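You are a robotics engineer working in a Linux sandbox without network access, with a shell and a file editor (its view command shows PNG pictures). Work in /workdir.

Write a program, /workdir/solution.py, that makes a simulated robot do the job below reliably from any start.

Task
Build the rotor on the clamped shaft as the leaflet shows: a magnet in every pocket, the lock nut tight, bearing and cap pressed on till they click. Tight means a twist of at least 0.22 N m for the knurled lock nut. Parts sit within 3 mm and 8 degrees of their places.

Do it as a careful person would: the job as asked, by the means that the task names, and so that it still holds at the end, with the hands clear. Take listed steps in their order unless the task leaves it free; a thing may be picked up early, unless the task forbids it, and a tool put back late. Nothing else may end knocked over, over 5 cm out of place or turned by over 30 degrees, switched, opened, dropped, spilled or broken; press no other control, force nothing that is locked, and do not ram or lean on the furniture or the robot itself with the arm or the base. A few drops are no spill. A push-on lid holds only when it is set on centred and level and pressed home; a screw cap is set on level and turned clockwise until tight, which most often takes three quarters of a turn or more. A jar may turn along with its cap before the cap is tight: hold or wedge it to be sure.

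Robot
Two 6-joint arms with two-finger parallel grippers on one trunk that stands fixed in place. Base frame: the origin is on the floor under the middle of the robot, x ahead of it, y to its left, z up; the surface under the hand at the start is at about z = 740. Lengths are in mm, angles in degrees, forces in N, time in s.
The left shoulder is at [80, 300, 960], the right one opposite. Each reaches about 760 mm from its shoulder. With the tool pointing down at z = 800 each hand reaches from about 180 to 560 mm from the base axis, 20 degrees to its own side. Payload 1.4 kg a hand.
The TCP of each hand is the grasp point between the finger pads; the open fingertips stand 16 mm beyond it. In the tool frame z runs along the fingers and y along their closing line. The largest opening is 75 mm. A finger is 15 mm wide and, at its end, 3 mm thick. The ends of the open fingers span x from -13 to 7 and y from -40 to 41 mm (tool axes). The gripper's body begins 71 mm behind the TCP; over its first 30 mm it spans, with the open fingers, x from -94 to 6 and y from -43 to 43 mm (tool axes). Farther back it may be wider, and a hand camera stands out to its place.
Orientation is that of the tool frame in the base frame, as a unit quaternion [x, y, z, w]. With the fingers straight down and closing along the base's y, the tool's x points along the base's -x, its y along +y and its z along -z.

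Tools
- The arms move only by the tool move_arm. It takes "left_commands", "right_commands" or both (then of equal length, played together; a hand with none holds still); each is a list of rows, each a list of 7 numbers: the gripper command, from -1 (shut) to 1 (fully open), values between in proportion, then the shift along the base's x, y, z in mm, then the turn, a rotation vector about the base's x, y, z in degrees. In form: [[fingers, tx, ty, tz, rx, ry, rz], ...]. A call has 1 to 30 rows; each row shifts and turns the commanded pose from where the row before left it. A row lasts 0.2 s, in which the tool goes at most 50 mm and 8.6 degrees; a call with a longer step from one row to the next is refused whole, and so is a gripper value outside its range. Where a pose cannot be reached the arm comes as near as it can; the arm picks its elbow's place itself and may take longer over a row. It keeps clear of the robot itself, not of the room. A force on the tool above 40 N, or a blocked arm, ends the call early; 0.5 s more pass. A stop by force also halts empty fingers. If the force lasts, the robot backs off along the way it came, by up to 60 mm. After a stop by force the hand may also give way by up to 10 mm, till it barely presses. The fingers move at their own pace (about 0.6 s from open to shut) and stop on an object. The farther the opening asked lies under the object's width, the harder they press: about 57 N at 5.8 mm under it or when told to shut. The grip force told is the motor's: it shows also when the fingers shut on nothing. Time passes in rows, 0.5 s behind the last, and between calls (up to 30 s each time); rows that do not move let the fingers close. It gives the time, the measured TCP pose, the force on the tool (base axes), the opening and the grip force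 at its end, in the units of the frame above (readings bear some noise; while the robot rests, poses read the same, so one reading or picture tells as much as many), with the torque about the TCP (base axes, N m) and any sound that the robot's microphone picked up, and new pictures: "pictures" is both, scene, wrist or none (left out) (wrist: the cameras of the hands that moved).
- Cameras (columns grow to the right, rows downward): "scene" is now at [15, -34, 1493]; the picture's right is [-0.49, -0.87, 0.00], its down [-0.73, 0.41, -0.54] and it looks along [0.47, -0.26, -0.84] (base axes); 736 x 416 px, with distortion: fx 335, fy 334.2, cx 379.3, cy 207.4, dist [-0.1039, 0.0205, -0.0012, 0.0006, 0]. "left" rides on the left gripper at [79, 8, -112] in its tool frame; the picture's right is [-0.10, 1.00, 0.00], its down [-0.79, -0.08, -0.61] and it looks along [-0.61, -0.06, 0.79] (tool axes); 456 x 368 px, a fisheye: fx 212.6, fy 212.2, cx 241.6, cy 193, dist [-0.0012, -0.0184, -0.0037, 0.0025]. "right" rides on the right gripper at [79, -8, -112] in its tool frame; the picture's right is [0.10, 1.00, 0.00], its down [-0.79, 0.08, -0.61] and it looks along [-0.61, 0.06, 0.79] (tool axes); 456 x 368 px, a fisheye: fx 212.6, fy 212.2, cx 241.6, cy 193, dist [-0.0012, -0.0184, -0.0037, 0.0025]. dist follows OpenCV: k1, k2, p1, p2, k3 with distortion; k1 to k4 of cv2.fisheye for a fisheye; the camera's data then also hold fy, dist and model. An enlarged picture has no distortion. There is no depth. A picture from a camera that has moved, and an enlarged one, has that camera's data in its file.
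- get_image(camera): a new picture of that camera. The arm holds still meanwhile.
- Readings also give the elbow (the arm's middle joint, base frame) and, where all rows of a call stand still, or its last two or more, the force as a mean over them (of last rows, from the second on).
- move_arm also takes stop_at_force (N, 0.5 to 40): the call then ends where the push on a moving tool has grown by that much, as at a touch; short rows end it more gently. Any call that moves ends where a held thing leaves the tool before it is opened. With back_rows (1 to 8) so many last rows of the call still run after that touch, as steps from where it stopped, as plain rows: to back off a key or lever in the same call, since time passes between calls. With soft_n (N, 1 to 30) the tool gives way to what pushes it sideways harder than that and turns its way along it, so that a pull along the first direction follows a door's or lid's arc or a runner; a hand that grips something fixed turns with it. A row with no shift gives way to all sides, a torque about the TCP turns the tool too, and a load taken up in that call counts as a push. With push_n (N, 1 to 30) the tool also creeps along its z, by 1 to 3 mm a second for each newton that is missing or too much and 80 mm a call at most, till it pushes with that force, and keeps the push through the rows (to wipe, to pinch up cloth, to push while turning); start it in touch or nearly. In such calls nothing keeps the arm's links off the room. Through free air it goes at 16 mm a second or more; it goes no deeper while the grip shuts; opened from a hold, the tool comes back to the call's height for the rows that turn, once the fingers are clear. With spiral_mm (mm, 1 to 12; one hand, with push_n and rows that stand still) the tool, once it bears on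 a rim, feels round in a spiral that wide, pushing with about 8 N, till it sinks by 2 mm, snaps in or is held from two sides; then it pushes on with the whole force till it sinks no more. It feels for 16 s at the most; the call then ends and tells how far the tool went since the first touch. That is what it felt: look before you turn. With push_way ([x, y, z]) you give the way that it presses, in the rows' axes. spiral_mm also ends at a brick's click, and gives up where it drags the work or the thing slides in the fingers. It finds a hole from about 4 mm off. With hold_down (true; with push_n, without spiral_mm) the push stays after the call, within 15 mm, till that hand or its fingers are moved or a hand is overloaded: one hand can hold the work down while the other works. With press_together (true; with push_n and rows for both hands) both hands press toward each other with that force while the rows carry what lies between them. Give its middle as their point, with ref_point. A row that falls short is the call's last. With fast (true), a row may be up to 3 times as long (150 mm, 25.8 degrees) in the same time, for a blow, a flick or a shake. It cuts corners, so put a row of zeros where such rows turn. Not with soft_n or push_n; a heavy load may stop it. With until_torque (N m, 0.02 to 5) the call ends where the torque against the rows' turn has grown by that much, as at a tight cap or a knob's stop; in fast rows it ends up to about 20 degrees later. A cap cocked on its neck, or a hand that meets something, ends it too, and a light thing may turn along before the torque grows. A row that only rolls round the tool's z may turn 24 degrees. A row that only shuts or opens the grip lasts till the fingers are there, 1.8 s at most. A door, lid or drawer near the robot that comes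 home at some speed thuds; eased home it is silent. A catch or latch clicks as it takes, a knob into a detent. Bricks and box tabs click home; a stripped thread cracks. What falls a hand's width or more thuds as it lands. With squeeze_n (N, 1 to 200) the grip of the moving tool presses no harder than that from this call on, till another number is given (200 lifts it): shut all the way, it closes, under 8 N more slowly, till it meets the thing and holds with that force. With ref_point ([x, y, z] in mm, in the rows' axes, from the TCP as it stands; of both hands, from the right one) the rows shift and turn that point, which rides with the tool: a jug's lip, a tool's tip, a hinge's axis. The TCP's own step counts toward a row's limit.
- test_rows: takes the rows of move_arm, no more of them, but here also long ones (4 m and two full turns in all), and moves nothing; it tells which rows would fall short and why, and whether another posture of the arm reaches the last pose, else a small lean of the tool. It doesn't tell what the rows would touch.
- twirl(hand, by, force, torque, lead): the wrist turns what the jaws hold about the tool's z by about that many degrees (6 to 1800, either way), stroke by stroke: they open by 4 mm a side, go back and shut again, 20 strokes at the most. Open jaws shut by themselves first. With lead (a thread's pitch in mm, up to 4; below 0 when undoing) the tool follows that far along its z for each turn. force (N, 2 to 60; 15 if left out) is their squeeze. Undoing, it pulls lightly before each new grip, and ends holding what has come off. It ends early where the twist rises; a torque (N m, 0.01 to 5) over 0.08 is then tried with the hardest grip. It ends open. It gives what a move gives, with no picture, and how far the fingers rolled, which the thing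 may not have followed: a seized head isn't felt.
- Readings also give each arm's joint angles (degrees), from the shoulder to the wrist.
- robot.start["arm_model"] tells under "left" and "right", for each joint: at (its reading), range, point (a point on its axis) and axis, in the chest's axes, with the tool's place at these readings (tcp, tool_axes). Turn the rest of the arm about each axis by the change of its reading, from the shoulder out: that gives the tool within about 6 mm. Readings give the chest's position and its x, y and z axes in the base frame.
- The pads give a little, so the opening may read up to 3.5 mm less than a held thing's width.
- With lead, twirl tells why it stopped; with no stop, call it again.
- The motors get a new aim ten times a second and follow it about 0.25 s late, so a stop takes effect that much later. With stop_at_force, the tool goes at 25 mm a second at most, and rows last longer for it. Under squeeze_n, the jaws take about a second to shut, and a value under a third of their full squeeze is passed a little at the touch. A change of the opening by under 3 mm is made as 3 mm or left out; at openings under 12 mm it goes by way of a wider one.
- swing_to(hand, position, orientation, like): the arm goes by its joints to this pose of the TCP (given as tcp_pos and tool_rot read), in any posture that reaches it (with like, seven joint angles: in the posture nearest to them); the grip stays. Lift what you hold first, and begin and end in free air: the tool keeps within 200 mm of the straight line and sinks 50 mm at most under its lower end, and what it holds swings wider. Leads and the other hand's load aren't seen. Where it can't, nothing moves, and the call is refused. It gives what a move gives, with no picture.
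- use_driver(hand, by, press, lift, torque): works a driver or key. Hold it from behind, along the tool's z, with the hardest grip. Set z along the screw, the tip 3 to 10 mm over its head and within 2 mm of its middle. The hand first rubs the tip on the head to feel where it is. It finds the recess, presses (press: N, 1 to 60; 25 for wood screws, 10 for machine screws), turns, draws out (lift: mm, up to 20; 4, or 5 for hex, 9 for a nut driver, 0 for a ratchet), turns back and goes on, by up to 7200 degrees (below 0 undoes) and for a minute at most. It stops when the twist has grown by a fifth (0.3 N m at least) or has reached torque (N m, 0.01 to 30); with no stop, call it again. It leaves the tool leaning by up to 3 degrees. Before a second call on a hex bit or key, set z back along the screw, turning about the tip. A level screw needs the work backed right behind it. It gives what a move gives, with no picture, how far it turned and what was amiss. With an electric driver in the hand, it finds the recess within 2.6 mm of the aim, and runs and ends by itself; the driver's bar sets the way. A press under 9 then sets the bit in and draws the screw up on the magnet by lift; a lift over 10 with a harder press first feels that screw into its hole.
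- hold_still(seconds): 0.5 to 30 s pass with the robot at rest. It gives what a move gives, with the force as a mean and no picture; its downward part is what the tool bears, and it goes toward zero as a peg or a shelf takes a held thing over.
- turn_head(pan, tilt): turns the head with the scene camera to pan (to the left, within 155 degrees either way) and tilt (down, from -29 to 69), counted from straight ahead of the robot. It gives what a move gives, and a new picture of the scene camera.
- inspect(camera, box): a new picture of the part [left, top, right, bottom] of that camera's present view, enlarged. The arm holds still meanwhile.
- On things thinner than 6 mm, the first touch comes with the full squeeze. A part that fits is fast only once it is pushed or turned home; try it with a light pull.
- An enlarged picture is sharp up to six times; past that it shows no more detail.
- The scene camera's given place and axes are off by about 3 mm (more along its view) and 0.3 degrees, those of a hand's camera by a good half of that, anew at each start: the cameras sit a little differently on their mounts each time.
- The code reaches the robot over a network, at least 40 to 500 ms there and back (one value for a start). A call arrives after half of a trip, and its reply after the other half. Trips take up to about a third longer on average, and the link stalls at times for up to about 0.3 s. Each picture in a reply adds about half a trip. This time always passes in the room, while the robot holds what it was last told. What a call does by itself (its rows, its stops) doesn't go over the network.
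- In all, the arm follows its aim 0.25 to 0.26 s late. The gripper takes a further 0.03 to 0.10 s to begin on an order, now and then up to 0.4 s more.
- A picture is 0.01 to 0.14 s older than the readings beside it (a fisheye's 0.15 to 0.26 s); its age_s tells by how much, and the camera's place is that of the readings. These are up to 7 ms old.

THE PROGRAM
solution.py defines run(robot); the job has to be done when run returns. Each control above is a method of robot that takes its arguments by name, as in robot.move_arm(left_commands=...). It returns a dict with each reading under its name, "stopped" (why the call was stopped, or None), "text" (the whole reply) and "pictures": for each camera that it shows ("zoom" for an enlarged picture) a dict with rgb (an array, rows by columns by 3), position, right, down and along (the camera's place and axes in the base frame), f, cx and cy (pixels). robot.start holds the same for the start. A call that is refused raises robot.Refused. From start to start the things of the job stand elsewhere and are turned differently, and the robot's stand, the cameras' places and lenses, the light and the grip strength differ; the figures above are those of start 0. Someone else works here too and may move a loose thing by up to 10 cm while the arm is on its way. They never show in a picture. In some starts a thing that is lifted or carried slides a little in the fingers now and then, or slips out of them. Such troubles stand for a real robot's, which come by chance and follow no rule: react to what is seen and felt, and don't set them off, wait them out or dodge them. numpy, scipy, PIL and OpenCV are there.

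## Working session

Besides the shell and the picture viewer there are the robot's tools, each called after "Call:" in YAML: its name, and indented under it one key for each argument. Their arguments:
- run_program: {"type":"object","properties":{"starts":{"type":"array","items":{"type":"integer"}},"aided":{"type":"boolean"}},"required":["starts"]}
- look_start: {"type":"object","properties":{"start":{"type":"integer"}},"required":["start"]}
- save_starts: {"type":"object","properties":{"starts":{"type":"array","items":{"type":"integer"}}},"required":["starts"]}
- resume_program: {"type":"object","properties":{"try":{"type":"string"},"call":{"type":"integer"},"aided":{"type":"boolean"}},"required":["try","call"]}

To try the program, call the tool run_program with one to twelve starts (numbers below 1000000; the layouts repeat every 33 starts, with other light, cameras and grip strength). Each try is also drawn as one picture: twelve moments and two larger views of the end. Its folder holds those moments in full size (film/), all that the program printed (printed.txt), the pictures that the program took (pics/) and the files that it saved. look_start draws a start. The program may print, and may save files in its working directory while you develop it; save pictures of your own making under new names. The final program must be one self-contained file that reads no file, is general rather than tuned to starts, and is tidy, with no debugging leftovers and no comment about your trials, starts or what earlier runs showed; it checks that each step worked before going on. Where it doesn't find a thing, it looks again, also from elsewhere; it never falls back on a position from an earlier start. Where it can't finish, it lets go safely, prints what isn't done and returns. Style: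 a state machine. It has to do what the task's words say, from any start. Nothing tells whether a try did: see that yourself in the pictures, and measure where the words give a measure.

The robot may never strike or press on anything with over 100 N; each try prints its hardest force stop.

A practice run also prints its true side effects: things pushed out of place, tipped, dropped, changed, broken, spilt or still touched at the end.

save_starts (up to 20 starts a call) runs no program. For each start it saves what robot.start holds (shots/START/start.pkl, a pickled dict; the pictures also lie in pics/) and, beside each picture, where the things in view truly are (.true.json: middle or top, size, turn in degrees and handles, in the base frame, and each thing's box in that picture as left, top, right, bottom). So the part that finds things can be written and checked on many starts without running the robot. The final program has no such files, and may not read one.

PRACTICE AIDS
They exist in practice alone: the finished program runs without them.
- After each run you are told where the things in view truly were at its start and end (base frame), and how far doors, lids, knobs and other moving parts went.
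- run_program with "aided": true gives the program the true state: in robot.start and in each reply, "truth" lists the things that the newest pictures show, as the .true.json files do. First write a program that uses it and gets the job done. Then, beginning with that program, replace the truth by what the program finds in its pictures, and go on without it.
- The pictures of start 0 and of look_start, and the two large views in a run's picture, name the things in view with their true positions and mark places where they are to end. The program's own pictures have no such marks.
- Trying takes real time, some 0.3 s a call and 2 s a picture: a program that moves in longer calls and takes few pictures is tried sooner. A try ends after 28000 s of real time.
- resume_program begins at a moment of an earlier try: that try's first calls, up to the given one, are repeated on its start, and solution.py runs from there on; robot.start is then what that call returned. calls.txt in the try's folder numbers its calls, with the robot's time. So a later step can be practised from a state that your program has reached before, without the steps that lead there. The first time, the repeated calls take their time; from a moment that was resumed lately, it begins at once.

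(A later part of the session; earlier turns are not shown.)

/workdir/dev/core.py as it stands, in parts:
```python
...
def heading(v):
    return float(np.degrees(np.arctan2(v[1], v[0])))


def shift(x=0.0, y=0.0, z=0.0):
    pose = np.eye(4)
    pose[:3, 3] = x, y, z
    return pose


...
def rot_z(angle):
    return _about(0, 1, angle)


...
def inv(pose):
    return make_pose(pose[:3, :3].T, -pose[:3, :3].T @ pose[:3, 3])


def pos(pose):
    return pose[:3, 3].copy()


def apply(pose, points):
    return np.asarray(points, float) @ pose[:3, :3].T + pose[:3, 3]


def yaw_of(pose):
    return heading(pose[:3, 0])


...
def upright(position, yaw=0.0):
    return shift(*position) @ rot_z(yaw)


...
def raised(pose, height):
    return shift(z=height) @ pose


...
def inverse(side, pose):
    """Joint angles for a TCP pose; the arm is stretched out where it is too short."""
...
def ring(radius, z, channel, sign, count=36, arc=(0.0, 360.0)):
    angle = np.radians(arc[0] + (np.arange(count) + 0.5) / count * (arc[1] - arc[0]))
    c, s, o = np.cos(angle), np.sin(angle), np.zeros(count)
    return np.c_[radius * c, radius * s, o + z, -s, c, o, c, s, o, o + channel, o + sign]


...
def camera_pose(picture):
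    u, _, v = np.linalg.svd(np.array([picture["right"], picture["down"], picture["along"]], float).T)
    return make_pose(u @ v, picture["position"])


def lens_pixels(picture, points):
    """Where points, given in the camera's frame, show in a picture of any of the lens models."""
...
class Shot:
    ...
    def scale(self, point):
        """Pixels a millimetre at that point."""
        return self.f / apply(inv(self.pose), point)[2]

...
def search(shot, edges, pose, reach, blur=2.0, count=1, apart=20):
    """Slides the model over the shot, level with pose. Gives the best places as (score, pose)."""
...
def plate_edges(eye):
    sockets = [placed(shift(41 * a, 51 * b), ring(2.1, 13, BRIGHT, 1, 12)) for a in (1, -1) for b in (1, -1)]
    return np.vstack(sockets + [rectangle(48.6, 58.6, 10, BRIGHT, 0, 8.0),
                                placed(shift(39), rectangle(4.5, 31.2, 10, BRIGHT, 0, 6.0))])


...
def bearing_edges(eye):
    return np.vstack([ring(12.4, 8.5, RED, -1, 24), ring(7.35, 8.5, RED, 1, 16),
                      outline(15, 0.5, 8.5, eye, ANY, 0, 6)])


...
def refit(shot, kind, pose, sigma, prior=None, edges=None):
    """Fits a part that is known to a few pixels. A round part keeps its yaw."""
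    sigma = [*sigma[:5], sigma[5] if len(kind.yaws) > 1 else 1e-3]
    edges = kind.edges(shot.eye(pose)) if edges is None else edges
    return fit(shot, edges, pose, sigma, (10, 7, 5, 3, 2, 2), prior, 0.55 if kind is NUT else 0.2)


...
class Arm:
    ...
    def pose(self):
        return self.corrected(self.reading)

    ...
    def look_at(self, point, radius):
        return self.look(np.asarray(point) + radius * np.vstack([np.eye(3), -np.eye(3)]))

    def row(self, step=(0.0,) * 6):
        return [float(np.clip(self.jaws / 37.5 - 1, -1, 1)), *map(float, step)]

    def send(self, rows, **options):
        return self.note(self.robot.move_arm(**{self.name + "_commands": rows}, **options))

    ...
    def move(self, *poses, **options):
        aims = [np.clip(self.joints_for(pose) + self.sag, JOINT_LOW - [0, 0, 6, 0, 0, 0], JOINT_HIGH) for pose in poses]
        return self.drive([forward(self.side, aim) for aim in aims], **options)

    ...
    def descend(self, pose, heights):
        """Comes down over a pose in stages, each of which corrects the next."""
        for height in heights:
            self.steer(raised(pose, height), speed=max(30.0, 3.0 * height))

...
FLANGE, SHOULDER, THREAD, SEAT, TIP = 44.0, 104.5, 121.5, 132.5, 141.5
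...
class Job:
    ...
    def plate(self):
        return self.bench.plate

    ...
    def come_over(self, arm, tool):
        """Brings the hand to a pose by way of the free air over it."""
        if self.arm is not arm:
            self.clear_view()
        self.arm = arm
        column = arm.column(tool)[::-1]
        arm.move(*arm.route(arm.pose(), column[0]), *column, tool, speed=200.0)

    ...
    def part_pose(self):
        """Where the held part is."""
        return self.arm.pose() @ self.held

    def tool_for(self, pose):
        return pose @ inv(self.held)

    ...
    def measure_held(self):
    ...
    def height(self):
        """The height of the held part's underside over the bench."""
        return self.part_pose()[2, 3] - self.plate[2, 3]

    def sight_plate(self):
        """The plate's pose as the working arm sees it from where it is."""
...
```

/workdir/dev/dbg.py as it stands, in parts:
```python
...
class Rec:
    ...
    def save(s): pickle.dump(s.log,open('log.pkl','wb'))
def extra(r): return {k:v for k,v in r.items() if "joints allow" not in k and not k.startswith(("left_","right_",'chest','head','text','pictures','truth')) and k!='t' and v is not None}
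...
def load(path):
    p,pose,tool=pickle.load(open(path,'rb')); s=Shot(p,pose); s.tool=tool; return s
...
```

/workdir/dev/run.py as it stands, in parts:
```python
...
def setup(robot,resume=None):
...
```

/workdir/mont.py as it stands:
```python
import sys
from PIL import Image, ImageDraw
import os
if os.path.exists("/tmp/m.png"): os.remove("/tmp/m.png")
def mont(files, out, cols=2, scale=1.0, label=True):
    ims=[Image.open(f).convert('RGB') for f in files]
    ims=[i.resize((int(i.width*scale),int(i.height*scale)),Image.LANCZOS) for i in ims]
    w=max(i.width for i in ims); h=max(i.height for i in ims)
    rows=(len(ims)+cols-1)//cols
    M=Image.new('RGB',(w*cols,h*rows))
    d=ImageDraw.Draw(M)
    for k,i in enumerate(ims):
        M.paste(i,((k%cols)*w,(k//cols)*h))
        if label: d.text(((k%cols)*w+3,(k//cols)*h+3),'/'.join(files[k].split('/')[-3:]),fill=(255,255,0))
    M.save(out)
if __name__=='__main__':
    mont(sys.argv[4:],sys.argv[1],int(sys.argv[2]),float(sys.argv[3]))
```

```bash
cd /workdir; tail -22 runs/035_start14/log.txt | cut -c1-260; tail -16 runs/035_start14/notes.txt | cut -c1-200; cat runs/035_start14/printed.txt | tail -12 | cut -c1-600; cat dev/dbg.py | head -60; ls runs/035_start14 runs/035_start14/sh runs/035_start14/st
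```

```text
436 t818 move_ r n2 g0.12 [-3.7, -1.6, -14.1, 0.5, 0.2, 0.0]  p[390.3, -119.5, 790.6] F[0.1, 0.3, 0.4] T[0.03, 0.04, 0.0] w41.3 
437 t819 move_ r n3 g0.12 [0.8, -0.9, -13.9, 0.3, 0.4, -0.2]  p[390.5, -120.8, 776.1] F[-0.1, -0.5, -0.2] T[-0.03, -0.02, -0.02] w41.3 
439 t821 move_ r n3 g0.12 [0.2, -0.0, -7.4, 0.1, -0.1, 0.0]  p[392.2, -119.8, 769.4] F[-0.4, 0.2, -0.2] T[-0.02, 0.0, -0.01] w41.3 
440 t822 move_ r n3 g0.12 [-1.0, -0.7, -6.6, -0.2, 0.0, -0.0]  p[392.3, -120.8, 763.3] F[-0.7, -0.3, 0.1] T[-0.05, -0.01, -0.01] w41.3 
441 t824 move_ r n1 g-1.00 [0.0, 0.0, 0.0, 0.0, 0.0, 0.0]  p[392.1, -120.8, 763.3] F[0.4, 0.2, 1.3] T[0.02, 0.03, 0.02] w28.5 
442 t825 move_ r n5 g-1.00 [3.1, 1.6, 37.3, 0.5, -0.6, -0.0]  p[391.0, -121.7, 792.7] F[-0.4, -0.3, -1.2] T[0.0, -0.06, 0.01] w28.5 
443 t828 move_ r n11 g-1.00 [-5.7, -3.3, 146.1, -0.2, 0.4, 0.1]  p[387.1, -125.0, 938.1] F[0.0, 0.3, -1.5] T[0.02, -0.03, 0.01] w28.5 
445 t832 move_ r n15 g-1.00 [64.0, 100.7, -18.8, 0.0, 1.5, -80.3]  p[450.9, -23.5, 923.3] F[2.0, 1.9, 1.2] T[-0.04, 0.05, 0.02] w28.5 
446 t834 move_ r n2 g-1.00 [0.1, 0.1, -2.0, 0.0, -0.0, 0.0]  p[451.1, -23.4, 921.3] F[1.0, 0.8, -0.2] T[0.0, -0.01, 0.05] w28.5 
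449 t836 move_ r n2 g-1.00 [1.6, 1.6, -6.9, -0.3, -0.7, -0.3]  p[452.9, -22.3, 914.6] F[1.3, 1.4, 0.3] T[0.0, 0.01, -0.03] w28.5 
450 t836 move_ r n2 g-1.00 [0.3, 0.8, -13.7, -0.2, -0.0, 0.1]  p[453.0, -21.2, 901.4] F[1.1, 0.6, 0.0] T[0.01, 0.0, 0.0] w28.5 
451 t838 move_ r n2 g-1.00 [0.2, -0.1, -2.5, -0.2, -0.0, 0.1]  p[452.7, -21.2, 898.3] F[0.0, -0.4, 0.0] T[-0.02, -0.01, -0.02] w28.5 
452 t839 move_ r n2 g-1.00 [0.6, -0.0, -5.6, -0.2, -0.0, 0.1]  p[453.7, -21.8, 897.1] F[-4.0, -2.1, 2.9] T[-0.02, 0.0, -0.09] w28.5 
453 t840 move_ r n3 g-1.00 [0.2, 0.1, -6.0, -0.0, 0.0, -0.0]  p[453.0, -21.1, 897.8] F[2.1, -0.4, 5.2] T[-0.02, 0.09, -0.01] w28.5 
454 t843 move_ r n12 g-1.00 [0.0, 0.0, 0.0, 0.0, 0.0, 0.0] {'push_n': 8, 'push_way': [0, 0, -1]} p[453.6, -21.4, 896.9] F[1.2, 1.5, 7.7] T[-0.06, 0.07, -0.03] w28.5 
455 t846 move_ r n12 g-1.00 [0.0, 0.0, 0.0, 0.0, 0.0, 0.0] {'push_n': 14, 'push_way': [0, 0, -1]} p[453.3, -21.6, 896.1] F[-1.4, -0.1, 12.9] T[-0.06, 0.14, 0.02] w28.5 
456 t849 move_ r n12 g-1.00 [0.0, 0.0, 0.0, 0.0, 0.0, 0.0] {'push_n': 20, 'push_way': [0, 0, -1]} p[453.4, -22.1, 894.5] F[-4.5, -1.8, 18.8] T[-0.12, 0.2, -0.07] w28.5 
457 t852 move_ r n12 g-1.00 [0.0, 0.0, 0.0, 0.0, 0.0, 0.0] {'push_n': 26, 'push_way': [0, 0, -1]} p[452.8, -21.4, 893.7] F[-4.9, -3.3, 25.0] T[-0.18, 0.24, -0.04] w28.5 
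458 t856 move_ r n12 g-1.00 [0.0, 0.0, 0.0, 0.0, 0.0, 0.0] {'push_n': 30, 'push_way': [0, 0, -1]} p[453.0, -21.2, 892.2] F[-5.7, -4.4, 27.4] T[-0.18, 0.25, -0.03] w28.5 
459 t857 move_ r n2 g-1.00 [0.0, 0.0, 0.0, 0.0, 0.0, 0.0]  p[453.0, -21.2, 892.2] F[-6.1, -4.4, 28.2] T[-0.21, 0.32, -0.04] w28.5 
460 t858 move_ r n1 g0.12 [0.0, 0.0, 0.0, 0.0, 0.0, 0.0]  p[451.0, -23.0, 894.7] F[-1.7, -1.1, 0.6] T[-0.02, 0.01, 0.01] w41.6 {'right hand out of reach, approached as far as the arm can': "row 1 (row 1: the arm can't take that pose from this posture; short by
461 t859 move_ r n6 g0.12 [-2.5, -2.2, 40.5, 0.3, -0.1, 0.1]  p[457.1, -19.7, 870.0] F[0.4, 0.8, 0.5] T[0.04, 0.02, 0.01] w41.6 {'stopped': 'stopped in row 2 (right hand): the force on the tool passed its limit at 40 N (the readings are from after the stop); t
443 == carry 2
444 held 0.88 [1.0 -0.4 0.2 y-0.0 t-0.7,-0.0]
444 carry 0.00 None 100
444 == press_on 2
447 held 0.86 [-0.2 -0.3 0.2 y-0.0 t0.2,0.2]
448 plate 0.79 [-0.8 -0.7 -0.0 y0.1 t0.0,-0.0]
451 over [-0.3 -0.5 134.0 y-0.1 t0.2,0.0]
452 h 128.50 [0.6 0.4 132.9 y-0.2 t-0.3,-0.0] [-4.  -2.1  2.9] 
453 h 122.50 [-0.2 0.0 133.5 y0.0 t-0.1,-0.8] [ 2.1 -0.4  5.2] 
454 push 8 [0.2 0.5 132.6 y0.0 t0.0,-0.8] [1.2 1.5 7.7] 28.50 
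455 push 14 [0.2 0.4 131.6 y0.2 t0.4,-1.8] [-1.4 -0.1 12.9] 28.50 
456 push 20 [0.7 0.6 129.9 y0.3 t0.7,-2.5] [-4.5 -1.8 18.8] 28.50 
457 push 26 [-0.1 0.3 129.1 y0.6 t0.9,-3.2] [-4.9 -3.3 25. ] 28.50 
458 push 30 [-0.3 0.6 127.5 y1.0 t1.0,-3.6] [-5.7 -4.4 27.4] 28.50 
459 after [-0.3 0.6 127.5 y1.0 t1.0,-3.6] [-6.1 -4.4 28.2] 
460 open [1.1 -1.8 130.1 y1.1 t1.0,-3.2] [-1.7 -1.1  0.6]
right_grip_width: 28.5
right_grip_force: 58.2
right_joint angles: [35.4, 44.0, 0.0, 61.8, 62.0, 102.5, 54.3]
right_elbow: [226.1, -182.1, 1150.2]
right joints allow a turn about the tool's z of: [60.0, -180.0]
chest position: [-0.2, 0.1, 959.9]
chest axes: [[1.0, 0.0, 0.0002], [0.0, 1.0, 0.0], [-0.0002, 0.0, 1.0]]
head pan, tilt: [0.0, 60.1]
ine 718, in drive
    raise Setback("the %s arm was stopped: %s" % (self.name, reply["stopped"]))
core.Setback: the right arm was stopped: stopped in row 2 (right hand): the force on the tool passed its limit at 40 N (the readings are from after the stop); the commanded pose is now the measured one

from core import *
np.set_printoptions(precision=2,suppress=True,linewidth=200)
def draw(shot,edges,pose,hits=None,scale=1):
    im=cv2.resize(shot.rgb,None,fx=scale,fy=scale,interpolation=cv2.INTER_CUBIC).copy()
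    at=shot.pixels(apply(pose,edges[:,:3]))
    for k,(x,y) in enumerate((at+0.5)*scale-0.5):
        cv2.circle(im,(int(round(x*8)),int(round(y*8))),7,(0,255,0) if hits is None or hits[k] else (255,0,0),-1,cv2.LINE_AA,3)
    return im
def sheet(ims,cols,out,labels=None):
    h=max(i.shape[0] for i in ims); w=max(i.shape[1] for i in ims); rows=(len(ims)+cols-1)//cols
    M=np.zeros((rows*h,cols*w,3),np.uint8)
    for k,i in enumerate(ims):
        M[k//cols*h:k//cols*h+i.shape[0],k%cols*w:k%cols*w+i.shape[1]]=i
        if labels: cv2.putText(M,str(labels[k]),(k%cols*w+3,k//cols*h+14),0,0.45,(255,255,0),1,cv2.LINE_AA)
    cv2.imwrite(out,M[...,::-1])
import pickle,copy
class Rec:
    """logs calls; call numbers match calls.txt"""
    def __init__(s,robot): s._r=robot; s.start=robot.start; s.Refused=robot.Refused; s.log=[]
    def __getattr__(s,n):
        f=getattr(s._r,n)
        def g(**kw):
            r=f(**kw); s.log.append((n,kw,{k:v for k,v in r.items() if k not in('pictures',)})); return r
        return g
    def save(s): pickle.dump(s.log,open('log.pkl','wb'))
def extra(r): return {k:v for k,v in r.items() if "joints allow" not in k and not k.startswith(("left_","right_",'chest','head','text','pictures','truth')) and k!='t' and v is not None}
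def show(a,tag='',frame=None):
    P=a.pose() if frame is None else inv(frame)@a.pose()
    dq=inverse(a.side,a.reading)-inverse(a.side,a.command)
    print(tag,'t%.0f'%a.reply['t'],pos(P).round(1),'d',step_between(a.command,a.reading)[:3].round(1),'F',a.force.round(0),'w',a.width,extra(a.reply) or '')
def pp(P): 
    return '[%.1f %.1f %.1f y%.1f t%.1f,%.1f]'%(*pos(P),yaw_of(P),np.degrees(P[0,2]),np.degrees(P[1,2]))
def keep(shot,name): pickle.dump((dict(rgb=shot.rgb,f=shot.f,cx=shot.cx,cy=shot.cy),shot.pose,getattr(shot,'tool',None)),open(name+'.shot','wb'))
def load(path):
    p,pose,tool=pickle.load(open(path,'rb')); s=Shot(p,pose); s.tool=tool; return s
def savearms(arms,name,**kw): pickle.dump(([{k:v for k,v in a.__dict__.items() if k!='robot'} for a in arms],kw),open(name,'wb'))
def loadarms(robot,name):
    D,kw=pickle.load(open(name,'rb')); out=[]
    for d in D:
        a=Arm.__new__(Arm); a.__dict__.update(d); a.robot=robot; a.sag=d.get('sag',np.zeros(6)); out.append(a)
    return out,kw
SAFE=935
def at(point,facing,lean,depth=10): return tool_pose(point,facing,lean)@shift(z=-depth)
def over(T,z=SAFE): return raised(T,z-T[2,3])
def settle(a,T,tol=0.7,n=4,point=(0,0,10)):
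    for i in range(n):
        e=apply(T,point)-apply(a.pose(),point)
        if np.linalg.norm(e)<tol: break
        dq=a.joints_for(T)-inverse(a.side,a.reading)
        a.drive([forward(a.side,inverse(a.side,a.command)+dq)])
    return apply(T,point)-apply(a.pose(),point)
def locate(a,k,G,reach=15,sigma=(5,5,1.5,1,1,5),name=None):
    s=a.look_at(apply(G,[0,0,k.height/2]),k.radius+reach)
    sc,P=candidates(s,k,[G@rot_z(y) for y in (k.yaws if len(k.yaws)==1 else (-6,0,6))],reach,2.5)[0]; E=k.edges(s.eye(P))
    m=fit(s,E,P,sigma,(10,7,5,3,2))
    if name: keep(s,name); cv2.imwrite(name+'.png',draw(s,E,m.pose,m.hits)[...,::-1])
    return m,s
def snap(a,name,point=None,r=45):
    s=a.look_at(apply(a.pose(),[0,0,12]) if point is None else point,r); keep(s,name); cv2.imwrite(name+'.png',s.rgb[...,::-1]); return s
def hsnap(H,name,point,r=70):
runs/035_start14:
big0.npz
big1.npz
big2.npz
big3.npz
big4.npz
big5.npz
big6.npz
calls.txt
film
film.png
log.pkl
log.txt
notes.txt
pics
printed.txt
sh
solution.py
st

runs/035_start14/sh:
0435_see.jpg
0435_see.pk
0438_see.jpg
0438_see.pk
0444_held.jpg
0444_held.pk
0447_held.jpg
0447_held.pk
0448_plate.jpg
0448_plate.pk

runs/035_start14/st:
432.pkl
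443.pkl
444.pkl
```

```bash
cd /workdir; python3 -c "
import json,glob
d=json.load(open(glob.glob('shots/14/pics/*scene.true.json')[0])); print(type(d)); L=d if isinstance(d,list) else d.get('things',d); print([x for x in L if 'bear' in str(x)][:1])"
cat > solution.py <<'E'
import sys; sys.path.insert(0,'/workdir/dev')
from run import *
def ex(rep): return {k:str(v)[:200] for k,v in extra(rep).items() if not k.startswith('stopped in')} or ''
def run(robot):
    robot,job,state,note=setup(robot,'035_start14/444')
    a=job.arm
    def tr(tag,name='bear'):
        rep=robot.inspect(camera='scene',box=BOX); cv2.imwrite('h_%s.png'%tag,rep['pictures']['zoom']['rgb'][...,::-1])
        note('  truth',[{k:v for k,v in t.items() if k not in('name','box','size')} for t in rep.get('truth',[]) if name in str(t)])
    try:
        at=lens_pixels(job.head.picture,apply(inv(camera_pose(job.head.picture)),apply(job.plate,[0,0,130])))[0]; BOX=[float(x) for x in (*(at-[40,24]),*(at+[40,24]))]
        top=SEAT; turn=job.move.turn
        tool=job.tool_for(job.plate@turn); job.come_over(a,raised(tool,TIP+14)); a.descend(tool,(TIP+12,))
        job.measure_held(); base=job.sight_plate(); tool=job.tool_for(base@turn)
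        a.descend(tool,(TIP+8,top+4,top+2)); note('over',inv(base@turn)@job.part_pose()); tr('over')
        for h in (4,10,20,30,40,50,60):
            a.move(raised(tool,top-h),speed=20,rest=1); dq=inverse(a.side,a.command)-inverse(a.side,a.reading)
            note('h',h,inv(base@turn)@job.part_pose(),a.force,a.reply['right_wrist_torque'],dq,ex(a.reply)); 
            if h in(10,30,60): tr(h); note('look',shot=a.look_at(apply(base,[0,0,130]),25))
        a.move(raised(tool,top-8),speed=40,rest=1); note('back',inv(base@turn)@job.part_pose(),a.force); tr('back')
        rep=a.send([a.row()]*10,push_n=25,push_way=[0,0,-1],spiral_mm=3); note('spiral',inv(base@turn)@job.part_pose(),a.force,ex(rep)); tr('sp'); note('look',shot=a.look_at(apply(base,[0,0,130]),25))
    except Exception: print(traceback.format_exc()[-300:])
    robot.save()
E
```

```text
<class 'dict'>
[]
```

Call:
resume_program:
  try: "035_start14"
  call: 444
  aided: true

```text
start 14: the program ran to its end; ended at 871 s after 26 calls; force stops 0; side effects: ro bearing is still touched; picture: runs/036_start14/film.png
truly, at the start (base frame, mm): balance disc middle [474.0, -272.0, 759.0], turned -103.0 degrees; rotor core middle [535.0, -18.0, 753.0], turned 0.0 degrees; magnet block middle [333.0, 241.0, 759.0], turned -70.0 degrees; magnet block middle [349.0, 198.0, 759.0], turned -70.0 degrees; magnet block middle [365.0, 155.0, 759.0], turned -70.0 degrees; magnet block middle [380.0, 112.0, 759.0], turned -70.0 degrees; magnet block middle [385.0, 260.0, 759.0], turned -70.0 degrees; magnet block middle [401.0, 217.0, 759.0], turned -70.0 degrees; balance disc middle [452.0, -364.0, 759.0], turned -103.0 degrees; rotor core middle [313.0, -73.0, 753.0], turned -149.0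 degrees; magnet block middle [416.0, 174.0, 759.0], turned -70.0 degrees; magnet block middle [432.0, 130.0, 759.0], turned -70.0 degrees; magnet block middle [437.0, 279.0, 759.0], turned -70.0 degrees; magnet block middle [452.0, 236.0, 759.0], turned -70.0 degrees; magnet block middle [468.0, 193.0, 759.0], turned -70.0 degrees; magnet block middle [484.0, 149.0, 759.0], turned -70.0 degrees
truly, at the end (base frame, mm): balance disc middle [455.0, -30.0, 786.0], turned 167.0 degrees; rotor core middle [455.0, -30.0, 802.0], turned -90.0 degrees; magnet block middle [333.0, 241.0, 759.0], turned -70.0 degrees; magnet block middle [349.0, 198.0, 759.0], turned -70.0 degrees; magnet block middle [365.0, 155.0, 759.0], turned -70.0 degrees; magnet block middle [380.0, 112.0, 759.0], turned -70.0 degrees; magnet block middle [385.0, 260.0, 759.0], turned -70.0 degrees; magnet block middle [401.0, 217.0, 759.0], turned -70.0 degrees; balance disc middle [454.0, -30.0, 843.0], turned -77.0 degrees; rotor core middle [455.0, -30.0, 828.0], turned -90.0 degrees; magnet block middle [416.0, 174.0, 759.0], turned -70.0 degrees; magnet block middle [432.0, 130.0, 759.0], turned -70.0 degrees; magnet block middle [437.0, 279.0, 759.0], turned -70.0 degrees; magnet block middle [452.0, 236.0, 759.0], turned -70.0 degrees; magnet block middle [468.0, 193.0, 759.0], turned -70.0 degrees; magnet block middle [484.0, 149.0, 759.0], turned -70.0 degrees
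```

```bash
cd /workdir/runs/036_start14; cut -c1-330 notes.txt; python3 ../../mont.py /tmp/m.png 4 0.6 h_over.png h_10.png h_60.png h_sp.png sh/*look.jpg
```

```text
447 held 0.88 [-0.1 -0.1 0.0 y-0.0 t0.2,0.3]
448 plate 0.81 [-0.7 -0.9 0.3 y0.0 t0.1,-0.0]
451 over [-0.2 -0.4 134.8 y-0.1 t0.2,-0.1]
452   truth []
453 h 4 [-0.4 0.3 132.9 y0.1 t0.0,-0.1] [-0.1 -0.9  1.2] [-0.01, 0.03, 0.01] [-0.01  0.36  0.11 -0.74  0.5   0.29] 
454 h 10 [-0.4 0.4 132.6 y0.2 t0.1,-0.3] [0.4 0.5 4.3] [-0.02, 0.05, -0.01] [-0.01  0.68  0.87 -1.65  0.5   0.32] 
455   truth []
456 look
457 h 20 [-0.4 0.4 131.9 y0.1 t0.3,-0.7] [-0.2 -0.7  7.7] [-0.05, 0.03, 0.0] [-0.02  1.62  1.31 -2.54  0.49  0.23] 
458 h 30 [-0.7 0.3 131.3 y0.1 t0.3,-0.9] [-0.4  0.1 11.3] [-0.05, 0.09, -0.01] [-0.04  2.19  2.47 -4.12  0.48  0.22] 
459   truth []
460 look
461 h 40 [-0.6 0.7 130.5 y0.3 t0.4,-1.3] [-1.6 -0.1 12.8] [-0.13, 0.15, -0.04] [-0.05  3.07  3.02 -5.12  0.42  0.38] 
462 h 50 [0.7 1.1 129.9 y0.2 t0.6,-1.8] [-0.9 -0.8 19. ] [-0.21, 0.22, -0.08] [ 0.08  4.41  2.82 -5.67  0.35  0.45] 
463 h 60 [-1.1 0.7 129.5 y0.5 t0.8,-2.3] [-4.5 -3.3 20.5] [-0.13, 0.15, -0.04] [-0.15  5.48  3.14 -6.58  0.33  0.5 ] 
464   truth []
465 look
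466 back [-0.9 0.2 134.7 y0.4 t0.0,-0.6] [-2.8 -1.6 -0.7]
467   truth []
468 spiral [0.5 1.1 131.2 y1.3 t0.1,-1.1] [-2.2 -1.5 10.6] {'the right tool went since the first touch': '[-0.2, -0.2, 0.0]'}
469   truth []
470 look
```

View /tmp/m.png

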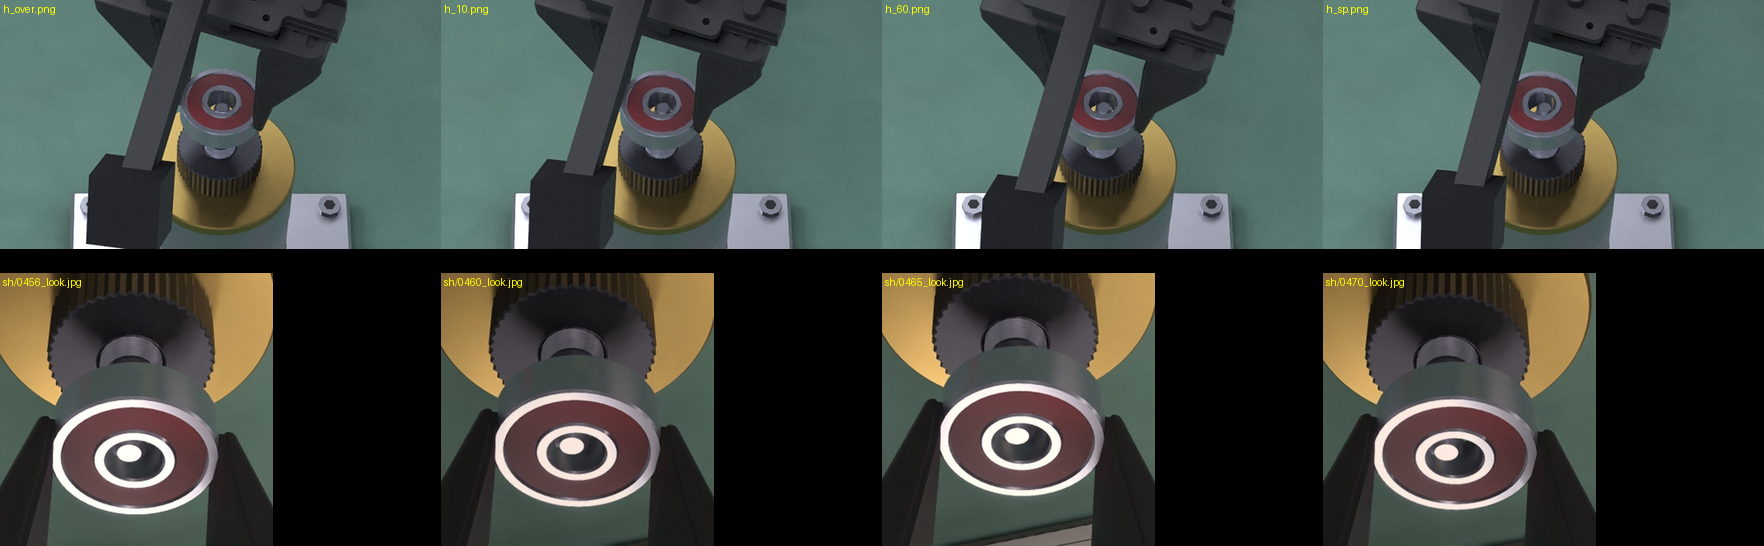

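```bash
cd /workdir/runs/036_start14; tail -3 log.txt | cut -c1-250; python3 -c "
import pickle
L=pickle.load(open('log.pkl','rb'))
for n,kw,r in L:
    if 'spiral_mm' in kw: print([l for l in r['text'].split('\n') if not l.startswith(('left','right_','chest','head'))])
print([ (n,[t.get('name') for t in r['truth']] if 'truth' in r else None) for n,kw,r in L[-2:]])
"
```

```text
463 t850 move_ r n4 g-1.00 [0.2, 0.2, -10.1, -0.0, 0.0, 0.0]  p[453.0, -20.1, 894.6] F[-4.5, -3.3, 20.5] T[-0.13, 0.15, -0.04] w28.5 
466 t853 move_ r n8 g-1.00 [-1.3, -1.0, 52.3, 0.0, -0.0, -0.0]  p[452.8, -20.2, 899.6] F[-2.8, -1.6, -0.7] T[-0.02, 0.02, 0.02] w28.5 
468 t870 move_ r n10 g-1.00 [0.0, 0.0, 0.0, 0.0, 0.0, 0.0] {'push_n': 25, 'push_way': [0, 0, -1], 'spiral_mm': 3} p[453.9, -21.5, 896.2] F[-2.2, -1.5, 10.6] T[-0.1, 0.05, 0.02] w28.5 {'the right tool went since the first touch': [-0.2, -0.2, 0.0]}
['t: 870.5', "right joints allow a turn about the tool's z of: [60.0, -180.0]", 'the right tool went since the first touch: [-0.2, -0.2, 0.0]']
[('inspect', ['balance disc', 'rotor core', 'magnet block', 'magnet block', 'magnet block', 'magnet block', 'magnet block', 'magnet block', 'balance disc', 'rotor core', 'magnet block', 'magnet block', 'magnet block', 'magnet block', 'magnet block', 'magnet block']), ('inspect', ['balance disc', 'rotor core', 'magnet block', 'magnet block', 'magnet block', 'magnet block', 'magnet block', 'magnet block', 'balance disc', 'rotor core', 'magnet block', 'magnet block', 'magnet block', 'magnet block', 'magnet block', 'magnet block'])]
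```

```bash
cd /workdir; cat > solution.py <<'E'
import sys; sys.path.insert(0,'/workdir/dev')
from run import *
def ex(rep): return {k:str(v)[:200] for k,v in extra(rep).items() if not k.startswith('stopped in')} or ''
def run(robot):
    robot,job,state,note=setup(robot,'035_start14/444')
    a=job.arm
    try:
        top=SEAT; turn=job.move.turn
        tool=job.tool_for(job.plate@turn); job.come_over(a,raised(tool,TIP+14)); a.descend(tool,(TIP+12,))
        job.measure_held(); base=job.sight_plate(); tool=job.tool_for(base@turn)
        f=heading(tool[:3,1])-90; Fr=upright(pos(base),f)
        def st(tag,look=True):
            note(tag,apply(inv(Fr),pos(job.part_pose())),a.force@Fr[:3,:3],ex(a.reply))
            if look: note('look',shot=a.look_at(apply(base,[0,0,137]),17))
        def go(x,y,h,**k): a.move(shift(*(Fr[:3,:3]@[x,y,0]))@raised(tool,top-h),**k)
        a.descend(tool,(TIP+8,top+4,top+2)); st('over')
        go(0,0,7,speed=15); st('touch')
        for x,y in ((0,4),(0,8),(0,-4),(0,-8),(0,0),(8,0),(-8,0),(0,0)):
            go(x,y,7,speed=12); st((x,y))
        for h in (30,50,70):
            go(0,0,h,speed=20,rest=1); st(h,h==70)
        go(0,0,6,speed=40,rest=1); st('back')
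    except Exception: print(traceback.format_exc()[-300:])
    robot.save()
E
```

```text
(no output)
```

Call:
resume_program:
  try: "035_start14"
  call: 444

```text
start 14: the program ran to its end; ended at 864 s after 32 calls; force stops 0; side effects: ro bearing is still touched; picture: runs/037_start14/film.png
truly, at the start (base frame, mm): balance disc middle [474.0, -272.0, 759.0], turned -103.0 degrees; rotor core middle [535.0, -18.0, 753.0], turned 0.0 degrees; magnet block middle [333.0, 241.0, 759.0], turned -70.0 degrees; magnet block middle [349.0, 198.0, 759.0], turned -70.0 degrees; magnet block middle [365.0, 155.0, 759.0], turned -70.0 degrees; magnet block middle [380.0, 112.0, 759.0], turned -70.0 degrees; magnet block middle [385.0, 260.0, 759.0], turned -70.0 degrees; magnet block middle [401.0, 217.0, 759.0], turned -70.0 degrees; balance disc middle [452.0, -364.0, 759.0], turned -103.0 degrees; rotor core middle [313.0, -73.0, 753.0], turned -149.0 degrees; magnet block middle [416.0, 174.0, 759.0], turned -70.0 degrees; magnet block middle [432.0, 130.0, 759.0], turned -70.0 degrees; magnet block middle [437.0, 279.0, 759.0], turned -70.0 degrees; magnet block middle [452.0, 236.0, 759.0], turned -70.0 degrees; magnet block middle [468.0, 193.0, 759.0], turned -70.0 degrees; magnet block middle [484.0, 149.0, 759.0], turned -70.0 degrees
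truly, at the end (base frame, mm): balance disc middle [455.0, -30.0, 786.0], turned 167.0 degrees; rotor core middle [455.0, -30.0, 802.0], turned -90.0 degrees; magnet block middle [333.0, 241.0, 759.0], turned -70.0 degrees; magnet block middle [349.0, 198.0, 759.0], turned -70.0 degrees; magnet block middle [365.0, 155.0, 759.0], turned -70.0 degrees; magnet block middle [380.0, 112.0, 759.0], turned -70.0 degrees; magnet block middle [385.0, 260.0, 759.0], turned -70.0 degrees; magnet block middle [401.0, 217.0, 759.0], turned -70.0 degrees; balance disc middle [454.0, -30.0, 843.0], turned -77.0 degrees; rotor core middle [455.0, -30.0, 828.0], turned -90.0 degrees; magnet block middle [416.0, 174.0, 759.0], turned -70.0 degrees; magnet block middle [432.0, 130.0, 759.0], turned -70.0 degrees; magnet block middle [437.0, 279.0, 759.0], turned -70.0 degrees; magnet block middle [452.0, 236.0, 759.0], turned -70.0 degrees; magnet block middle [468.0, 193.0, 759.0], turned -70.0 degrees; magnet block middle [484.0, 149.0, 759.0], turned -70.0 degrees
```

```bash
cd /workdir/runs/037_start14; grep -v look notes.txt | cut -c1-230; python3 ../../mont.py /tmp/m.png 6 0.55 sh/*look.jpg
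```

```text
447 held 0.88 [-0.2 -0.2 0.2 y-0.0 t0.2,0.2]
448 plate 0.82 [-0.7 -1.0 -0.1 y0.1 t0.0,-0.0]
451 over [  0.2   -0.02 135.06] [ 0.98  1.11 -0.6 ] 
453 touch [ -0.33   0.76 133.1 ] [-2.02 -3.19  2.9 ] 
455 (0, 4) [ -0.45   0.72 133.24] [-1.06 -2.63  0.5 ] 
457 (0, 8) [ -0.54   1.31 133.13] [-1.25 -3.55  0.5 ] 
459 (0, -4) [  1.53  -0.7  133.7 ] [2.04 1.71 2.  ] 
461 (0, -8) [  1.53  -1.07 133.75] [0.11 1.74 1.3 ] 
463 (0, 0) [ -0.03   0.16 133.15] [-0.71 -2.71 -0.7 ] 
465 (8, 0) [  2.09  -0.95 132.85] [-3.99 -3.92  0.2 ] 
467 (-8, 0) [ -1.26   1.1  133.72] [2.39 0.45 3.1 ] 
469 (0, 0) [  1.28  -0.68 133.17] [-0.44 -1.12  0.6 ] 
471 30 [  0.87   0.08 132.08] [-1.51 -1.41  9.1 ] 
472 50 [  0.98   0.28 130.92] [-1.61 -1.12 17.3 ] 
473 70 [  0.77   0.59 129.45] [-3.18 -2.66 23.4 ] 
475 back [  0.21  -0.17 133.11] [-0.97 -1.42  0.3 ] 
```

View /tmp/m.png

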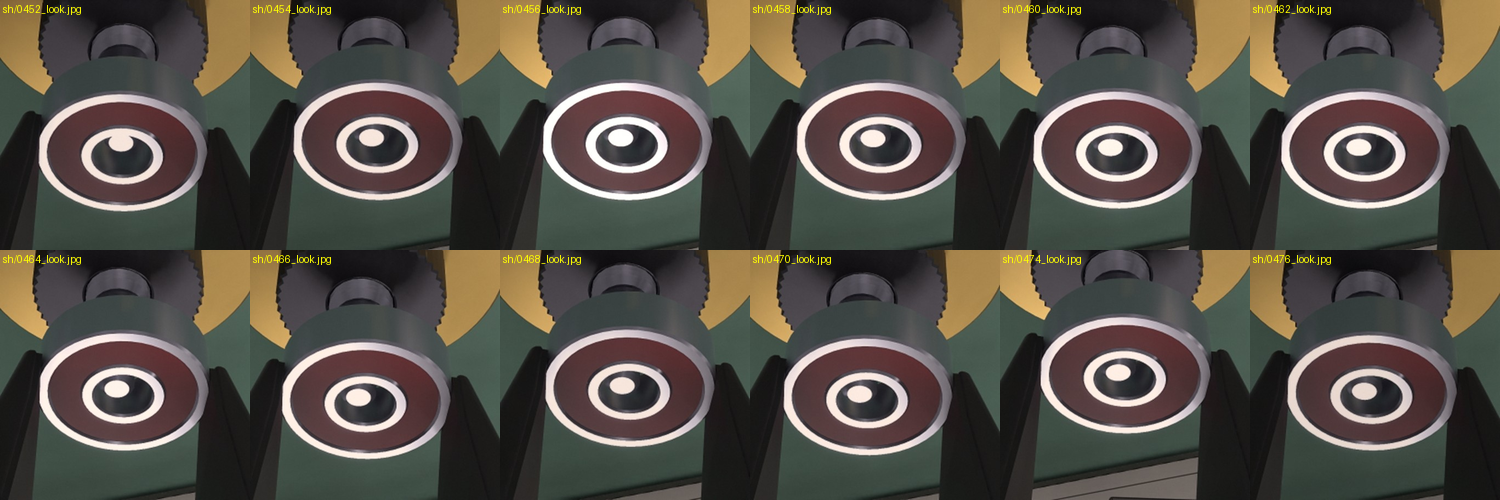

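```bash
cd /workdir; python3 - <<'E'
s=open('solution.py').read()
i=s.index("        for x,y in"); j=s.index("    except")
s=s[:i]+'''        def true(tag):
            shot=a.look_at(apply(job.plate,[0,0,10]),85); E=plate_edges(None)
            _,P=search(shot,E,job.plate,12*shot.scale(pos(job.plate)),1.5)[0]; m=fit(shot,E,P,[8,8,8,4,4,4],(8,6,5,4,3,2,2),job.plate)
            note('   true',m.share,inv(m.pose@rot_z(f-yaw_of(job.plate)))@job.part_pose()@inv(turn))
        true(0)
        for h in (40,70,85,95,105,112,120):
            go(0,0,h,speed=20,rest=2); st(h,h>=95); note('   T',np.array(a.reply['right_wrist_torque'])@Fr[:3,:3])
            if a.force[2]>36 or job.height()<124: break
            if h in(70,95): true(h)
        true(h)
        go(0,0,6,speed=40,rest=1); st('back')
'''+s[j:]
open('solution.py','w').write(s)
E
```

```text
(no output)
```

Call:
resume_program:
  try: "035_start14"
  call: 444

```text
start 14: the program ran to its end; ended at 855 s after 20 calls; force stops 0; side effects: ro bearing is still touched; picture: runs/038_start14/film.png
truly, at the start (base frame, mm): balance disc middle [474.0, -272.0, 759.0], turned -103.0 degrees; rotor core middle [535.0, -18.0, 753.0], turned 0.0 degrees; magnet block middle [333.0, 241.0, 759.0], turned -70.0 degrees; magnet block middle [349.0, 198.0, 759.0], turned -70.0 degrees; magnet block middle [365.0, 155.0, 759.0], turned -70.0 degrees; magnet block middle [380.0, 112.0, 759.0], turned -70.0 degrees; magnet block middle [385.0, 260.0, 759.0], turned -70.0 degrees; magnet block middle [401.0, 217.0, 759.0], turned -70.0 degrees; balance disc middle [452.0, -364.0, 759.0], turned -103.0 degrees; rotor core middle [313.0, -73.0, 753.0], turned -149.0 degrees; magnet block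 middle [416.0, 174.0, 759.0], turned -70.0 degrees; magnet block middle [432.0, 130.0, 759.0], turned -70.0 degrees; magnet block middle [437.0, 279.0, 759.0], turned -70.0 degrees; magnet block middle [452.0, 236.0, 759.0], turned -70.0 degrees; magnet block middle [468.0, 193.0, 759.0], turned -70.0 degrees; magnet block middle [484.0, 149.0, 759.0], turned -70.0 degrees
truly, at the end (base frame, mm): balance disc middle [455.0, -30.0, 786.0], turned 167.0 degrees; rotor core middle [455.0, -30.0, 802.0], turned -90.0 degrees; magnet block middle [333.0, 241.0, 759.0], turned -70.0 degrees; magnet block middle [349.0, 198.0, 759.0], turned -70.0 degrees; magnet block middle [365.0, 155.0, 759.0], turned -70.0 degrees; magnet block middle [380.0, 112.0, 759.0], turned -70.0 degrees; magnet block middle [385.0, 260.0, 759.0], turned -70.0 degrees; magnet block middle [401.0, 217.0, 759.0], turned -70.0 degrees; balance disc middle [454.0, -30.0, 843.0], turned -77.0 degrees; rotor core middle [455.0, -30.0, 828.0], turned -90.0 degrees; magnet block middle [416.0, 174.0, 759.0], turned -70.0 degrees; magnet block middle [432.0, 130.0, 759.0], turned -70.0 degrees; magnet block middle [437.0, 279.0, 759.0], turned -70.0 degrees; magnet block middle [452.0, 236.0, 759.0], turned -70.0 degrees; magnet block middle [468.0, 193.0, 759.0], turned -70.0 degrees; magnet block middle [484.0, 149.0, 759.0], turned -70.0 degrees
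```

```bash
cd /workdir/runs/038_start14; grep -v look notes.txt | cut -c1-230; python3 ../../mont.py /tmp/m.png 6 0.55 sh/*look.jpg
```

```text
447 held 0.84 [-0.1 -0.1 0.0 y-0.0 t0.2,0.3]
448 plate 0.80 [-0.8 -0.9 0.1 y0.1 t0.0,-0.0]
451 over [  0.02   0.43 135.83] [ 0.05  0.44 -0.6 ] 
453 touch [ -0.06   0.3  132.73] [0.5  0.08 3.7 ] 
455    true 0.80 [1.2 0.2 133.3 y-159.7 t-0.2,-0.3]
456 40 [ -0.11   0.56 130.85] [-1.03 -2.4  14.7 ] 
456    T [-0.14  0.1  -0.04]
457 70 [  0.28   0.73 128.95] [-2.52 -4.44 23.4 ] 
457    T [-0.27  0.2   0.01]
458    true 0.79 [1.4 0.3 133.7 y-159.4 t-1.8,-2.4]
459 85 [  0.27   1.   127.9 ] [-5.24 -5.44 26.9 ] 
459    T [-0.28  0.12 -0.05]
460 95 [  0.3   -0.03 123.38] [-4.95 -5.66 29.6 ] 
461    T [-0.35  0.2  -0.05]
462    true 0.54 [-3.2 6.0 131.8 y-158.7 t-5.0,-0.6]
463 back [ -0.6   -0.03 132.33] [-1.52 -1.95 -0.9 ] 
```

View /tmp/m.png

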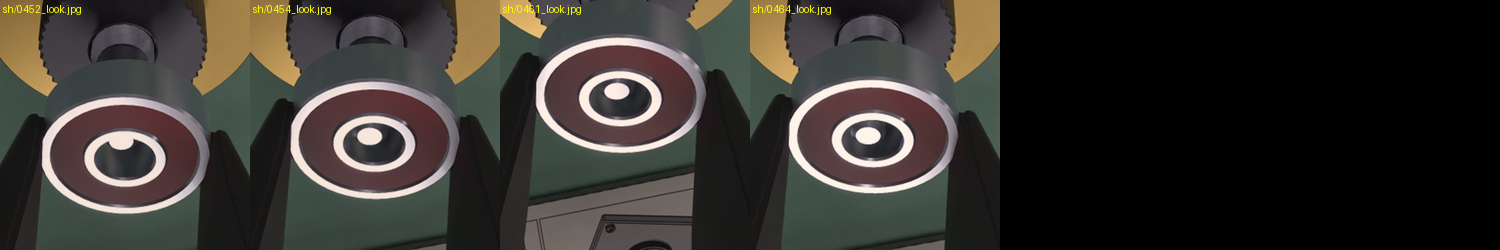

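```bash
cd /workdir; python3 - <<'E'
s=open('solution.py').read()
i=s.index("        def st("); j=s.index("    except")
s=s[:i]+'''        def st(tag):
            shot=a.look_at(apply(base,[0,0,138]),19); G=shot.tool@job.held
            E=bearing_edges(shot.eye(G)); _,P=search(shot,E,G,4*shot.scale(pos(G)),2.5)[0]; m=refit(shot,BEARING,P,[3,3,3,1,1,1],G)
            F=upright(apply(m.pose,[0,0,8.5]),f); E=ring(2.3,0,BRIGHT,-1,16); sc,P=search(shot,E,F,3*shot.scale(pos(G)),1.5)[0]; t=fit(shot,E,P,[3,3,.01,.01,.01,.01])
            note(tag,apply(inv(Fr),pos(job.part_pose())).round(1),(a.force@Fr[:3,:3]).round(1),'tip',apply(inv(F),pos(t.pose))[:2],t.share,ex(a.reply)); note('look',shot=shot)
        def go(x,y,h,**k): a.move(shift(*(Fr[:3,:3]@[x,y,0]))@raised(tool,top-h),**k)
        a.descend(tool,(TIP+8,top+4,top+2)); st('over')
        go(0,0,4,speed=15); st('touch')
        for x,y in ((0,6),(0,10),(0,14),(0,-6),(0,-10),(0,-14),(0,0),(8,0),(14,0),(-8,0),(-14,0),(0,0)):
            go(x,y,4,speed=12); st((x,y))
        for h in (30,50,70,85):
            go(0,0,h,speed=20,rest=1); st(h)
        go(0,0,6,speed=40,rest=1); st('back')
'''+s[j:]
open('solution.py','w').write(s)
E
```

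```text
(no output)
```

Call:
resume_program:
  try: "035_start14"
  call: 444

```text
start 14: the program ran to its end; ended at 879 s after 44 calls; force stops 0; side effects: ro bearing is still touched; picture: runs/039_start14/film.png
truly, at the start (base frame, mm): balance disc middle [474.0, -272.0, 759.0], turned -103.0 degrees; rotor core middle [535.0, -18.0, 753.0], turned 0.0 degrees; magnet block middle [333.0, 241.0, 759.0], turned -70.0 degrees; magnet block middle [349.0, 198.0, 759.0], turned -70.0 degrees; magnet block middle [365.0, 155.0, 759.0], turned -70.0 degrees; magnet block middle [380.0, 112.0, 759.0], turned -70.0 degrees; magnet block middle [385.0, 260.0, 759.0], turned -70.0 degrees; magnet block middle [401.0, 217.0, 759.0], turned -70.0 degrees; balance disc middle [452.0, -364.0, 759.0], turned -103.0 degrees; rotor core middle [313.0, -73.0, 753.0], turned -149.0 degrees; magnet block middle [416.0, 174.0, 759.0], turned -70.0 degrees; magnet block middle [432.0, 130.0, 759.0], turned -70.0 degrees; magnet block middle [437.0, 279.0, 759.0], turned -70.0 degrees; magnet block middle [452.0, 236.0, 759.0], turned -70.0 degrees; magnet block middle [468.0, 193.0, 759.0], turned -70.0 degrees; magnet block middle [484.0, 149.0, 759.0], turned -70.0 degrees
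truly, at the end (base frame, mm): balance disc middle [455.0, -30.0, 786.0], turned 167.0 degrees; rotor core middle [455.0, -30.0, 802.0], turned -90.0 degrees; magnet block middle [333.0, 241.0, 759.0], turned -70.0 degrees; magnet block middle [349.0, 198.0, 759.0], turned -70.0 degrees; magnet block middle [365.0, 155.0, 759.0], turned -70.0 degrees; magnet block middle [380.0, 112.0, 759.0], turned -70.0 degrees; magnet block middle [385.0, 260.0, 759.0], turned -70.0 degrees; magnet block middle [401.0, 217.0, 759.0], turned -70.0 degrees; balance disc middle [454.0, -30.0, 843.0], turned -77.0 degrees; rotor core middle [455.0, -30.0, 828.0], turned -90.0 degrees; magnet block middle [416.0, 174.0, 759.0], turned -70.0 degrees; magnet block middle [432.0, 130.0, 759.0], turned -70.0 degrees; magnet block middle [437.0, 279.0, 759.0], turned -70.0 degrees; magnet block middle [452.0, 236.0, 759.0], turned -70.0 degrees; magnet block middle [468.0, 193.0, 759.0], turned -70.0 degrees; magnet block middle [484.0, 149.0, 759.0], turned -70.0 degrees
```

```bash
cd /workdir/runs/039_start14; grep -v look notes.txt | cut -c1-230; cat printed.txt | tail -3; python3 ../../mont.py /tmp/m.png 7 0.45 sh/*look.jpg
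```

```text
447 held 0.86 [-0.2 -0.2 0.2 y-0.0 t0.2,0.2]
448 plate 0.81 [-0.7 -0.9 -0.1 y0.1 t0.0,-0.0]
452 over [ -0.4  -0.1 134.4] [0.4 0.5 0.5] tip [-2.39 -0.35] 0.62 
454 touch [  0.  -0. 133.] [-0.6  0.2  2.1] tip [-1.58 -0.63] 0.69 
456 (0, 6) [ -0.6   0.7 133. ] [-0.5 -2.7  0.8] tip [-1.57 -0.76] 0.75 
458 (0, 10) [ -0.7   1.  133. ] [-0.8 -4.1  2.1] tip [-1.44 -1.22] 0.69 
460 (0, 14) [ -1.2   2.2 132.9] [-3.1 -5.4  0.1] tip [-0.76 -1.92] 0.69 
462 (0, -6) [  1.1  -0.8 133.8] [0.8 2.3 1.7] tip [-0.9  -1.52] 0.62 
464 (0, -10) [  1.   -1.3 133.6] [0.2 1.8 2.9] tip [-0.96 -0.88] 0.62 
466 (0, -14) [ -0.3  -3.  128. ] [-0.   2.7  0.5] tip [ 1.16 -0.4 ] 0.31 
468 (0, 0) [ -2.5  -0.6 127.6] [-2.1 -3.1 -0.5] tip [4.03 0.09] 0.44 
470 (8, 0) [  0.2  -2.4 127.3] [-2.6 -1.1 -2.2] tip [-1.86  1.22] 0.25 
472 (14, 0) [  0.7  -2.6 126.8] [-6.6 -5.   0.3] tip [-1.79  1.21] 0.19 
474 (-8, 0) [ -3.2  -0.1 124.7] [2.1 2.2 1.1] tip [1.04 1.88] 0.25 
476 (-14, 0) [ -3.5  -0.2 124.5] [ 1.8  1.  -0.7] tip [1.2  1.93] 0.25 
478 (0, 0) [ -0.7  -1.9 127.9] [-2.  -2.4 -1.2] tip [4.19 0.16] 0.31 
480 30 [ -0.7  -1.4 122.4] [-1.9  0.5  8.3] tip [0.98 1.85] 0.25 
482 50 [ -0.5  -1.3 121.2] [-1.3 -0.5 14.9] tip [1.11 1.92] 0.25 
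484 70 [ -0.5  -1.6 118.8] [-2.9 -0.1 21.9] tip [-2.23  0.82] 0.50 {'heard': 'snap'}
486 85 [ -0.6  -1.2 117.8] [-3.5 -3.7 25.9] tip [-2.26  0.45] 0.38 
488 back [ -1.4  -1.9 122.3] [-3.2 -5.4 -4.8] tip [-2.43  0.02] 0.31 
```

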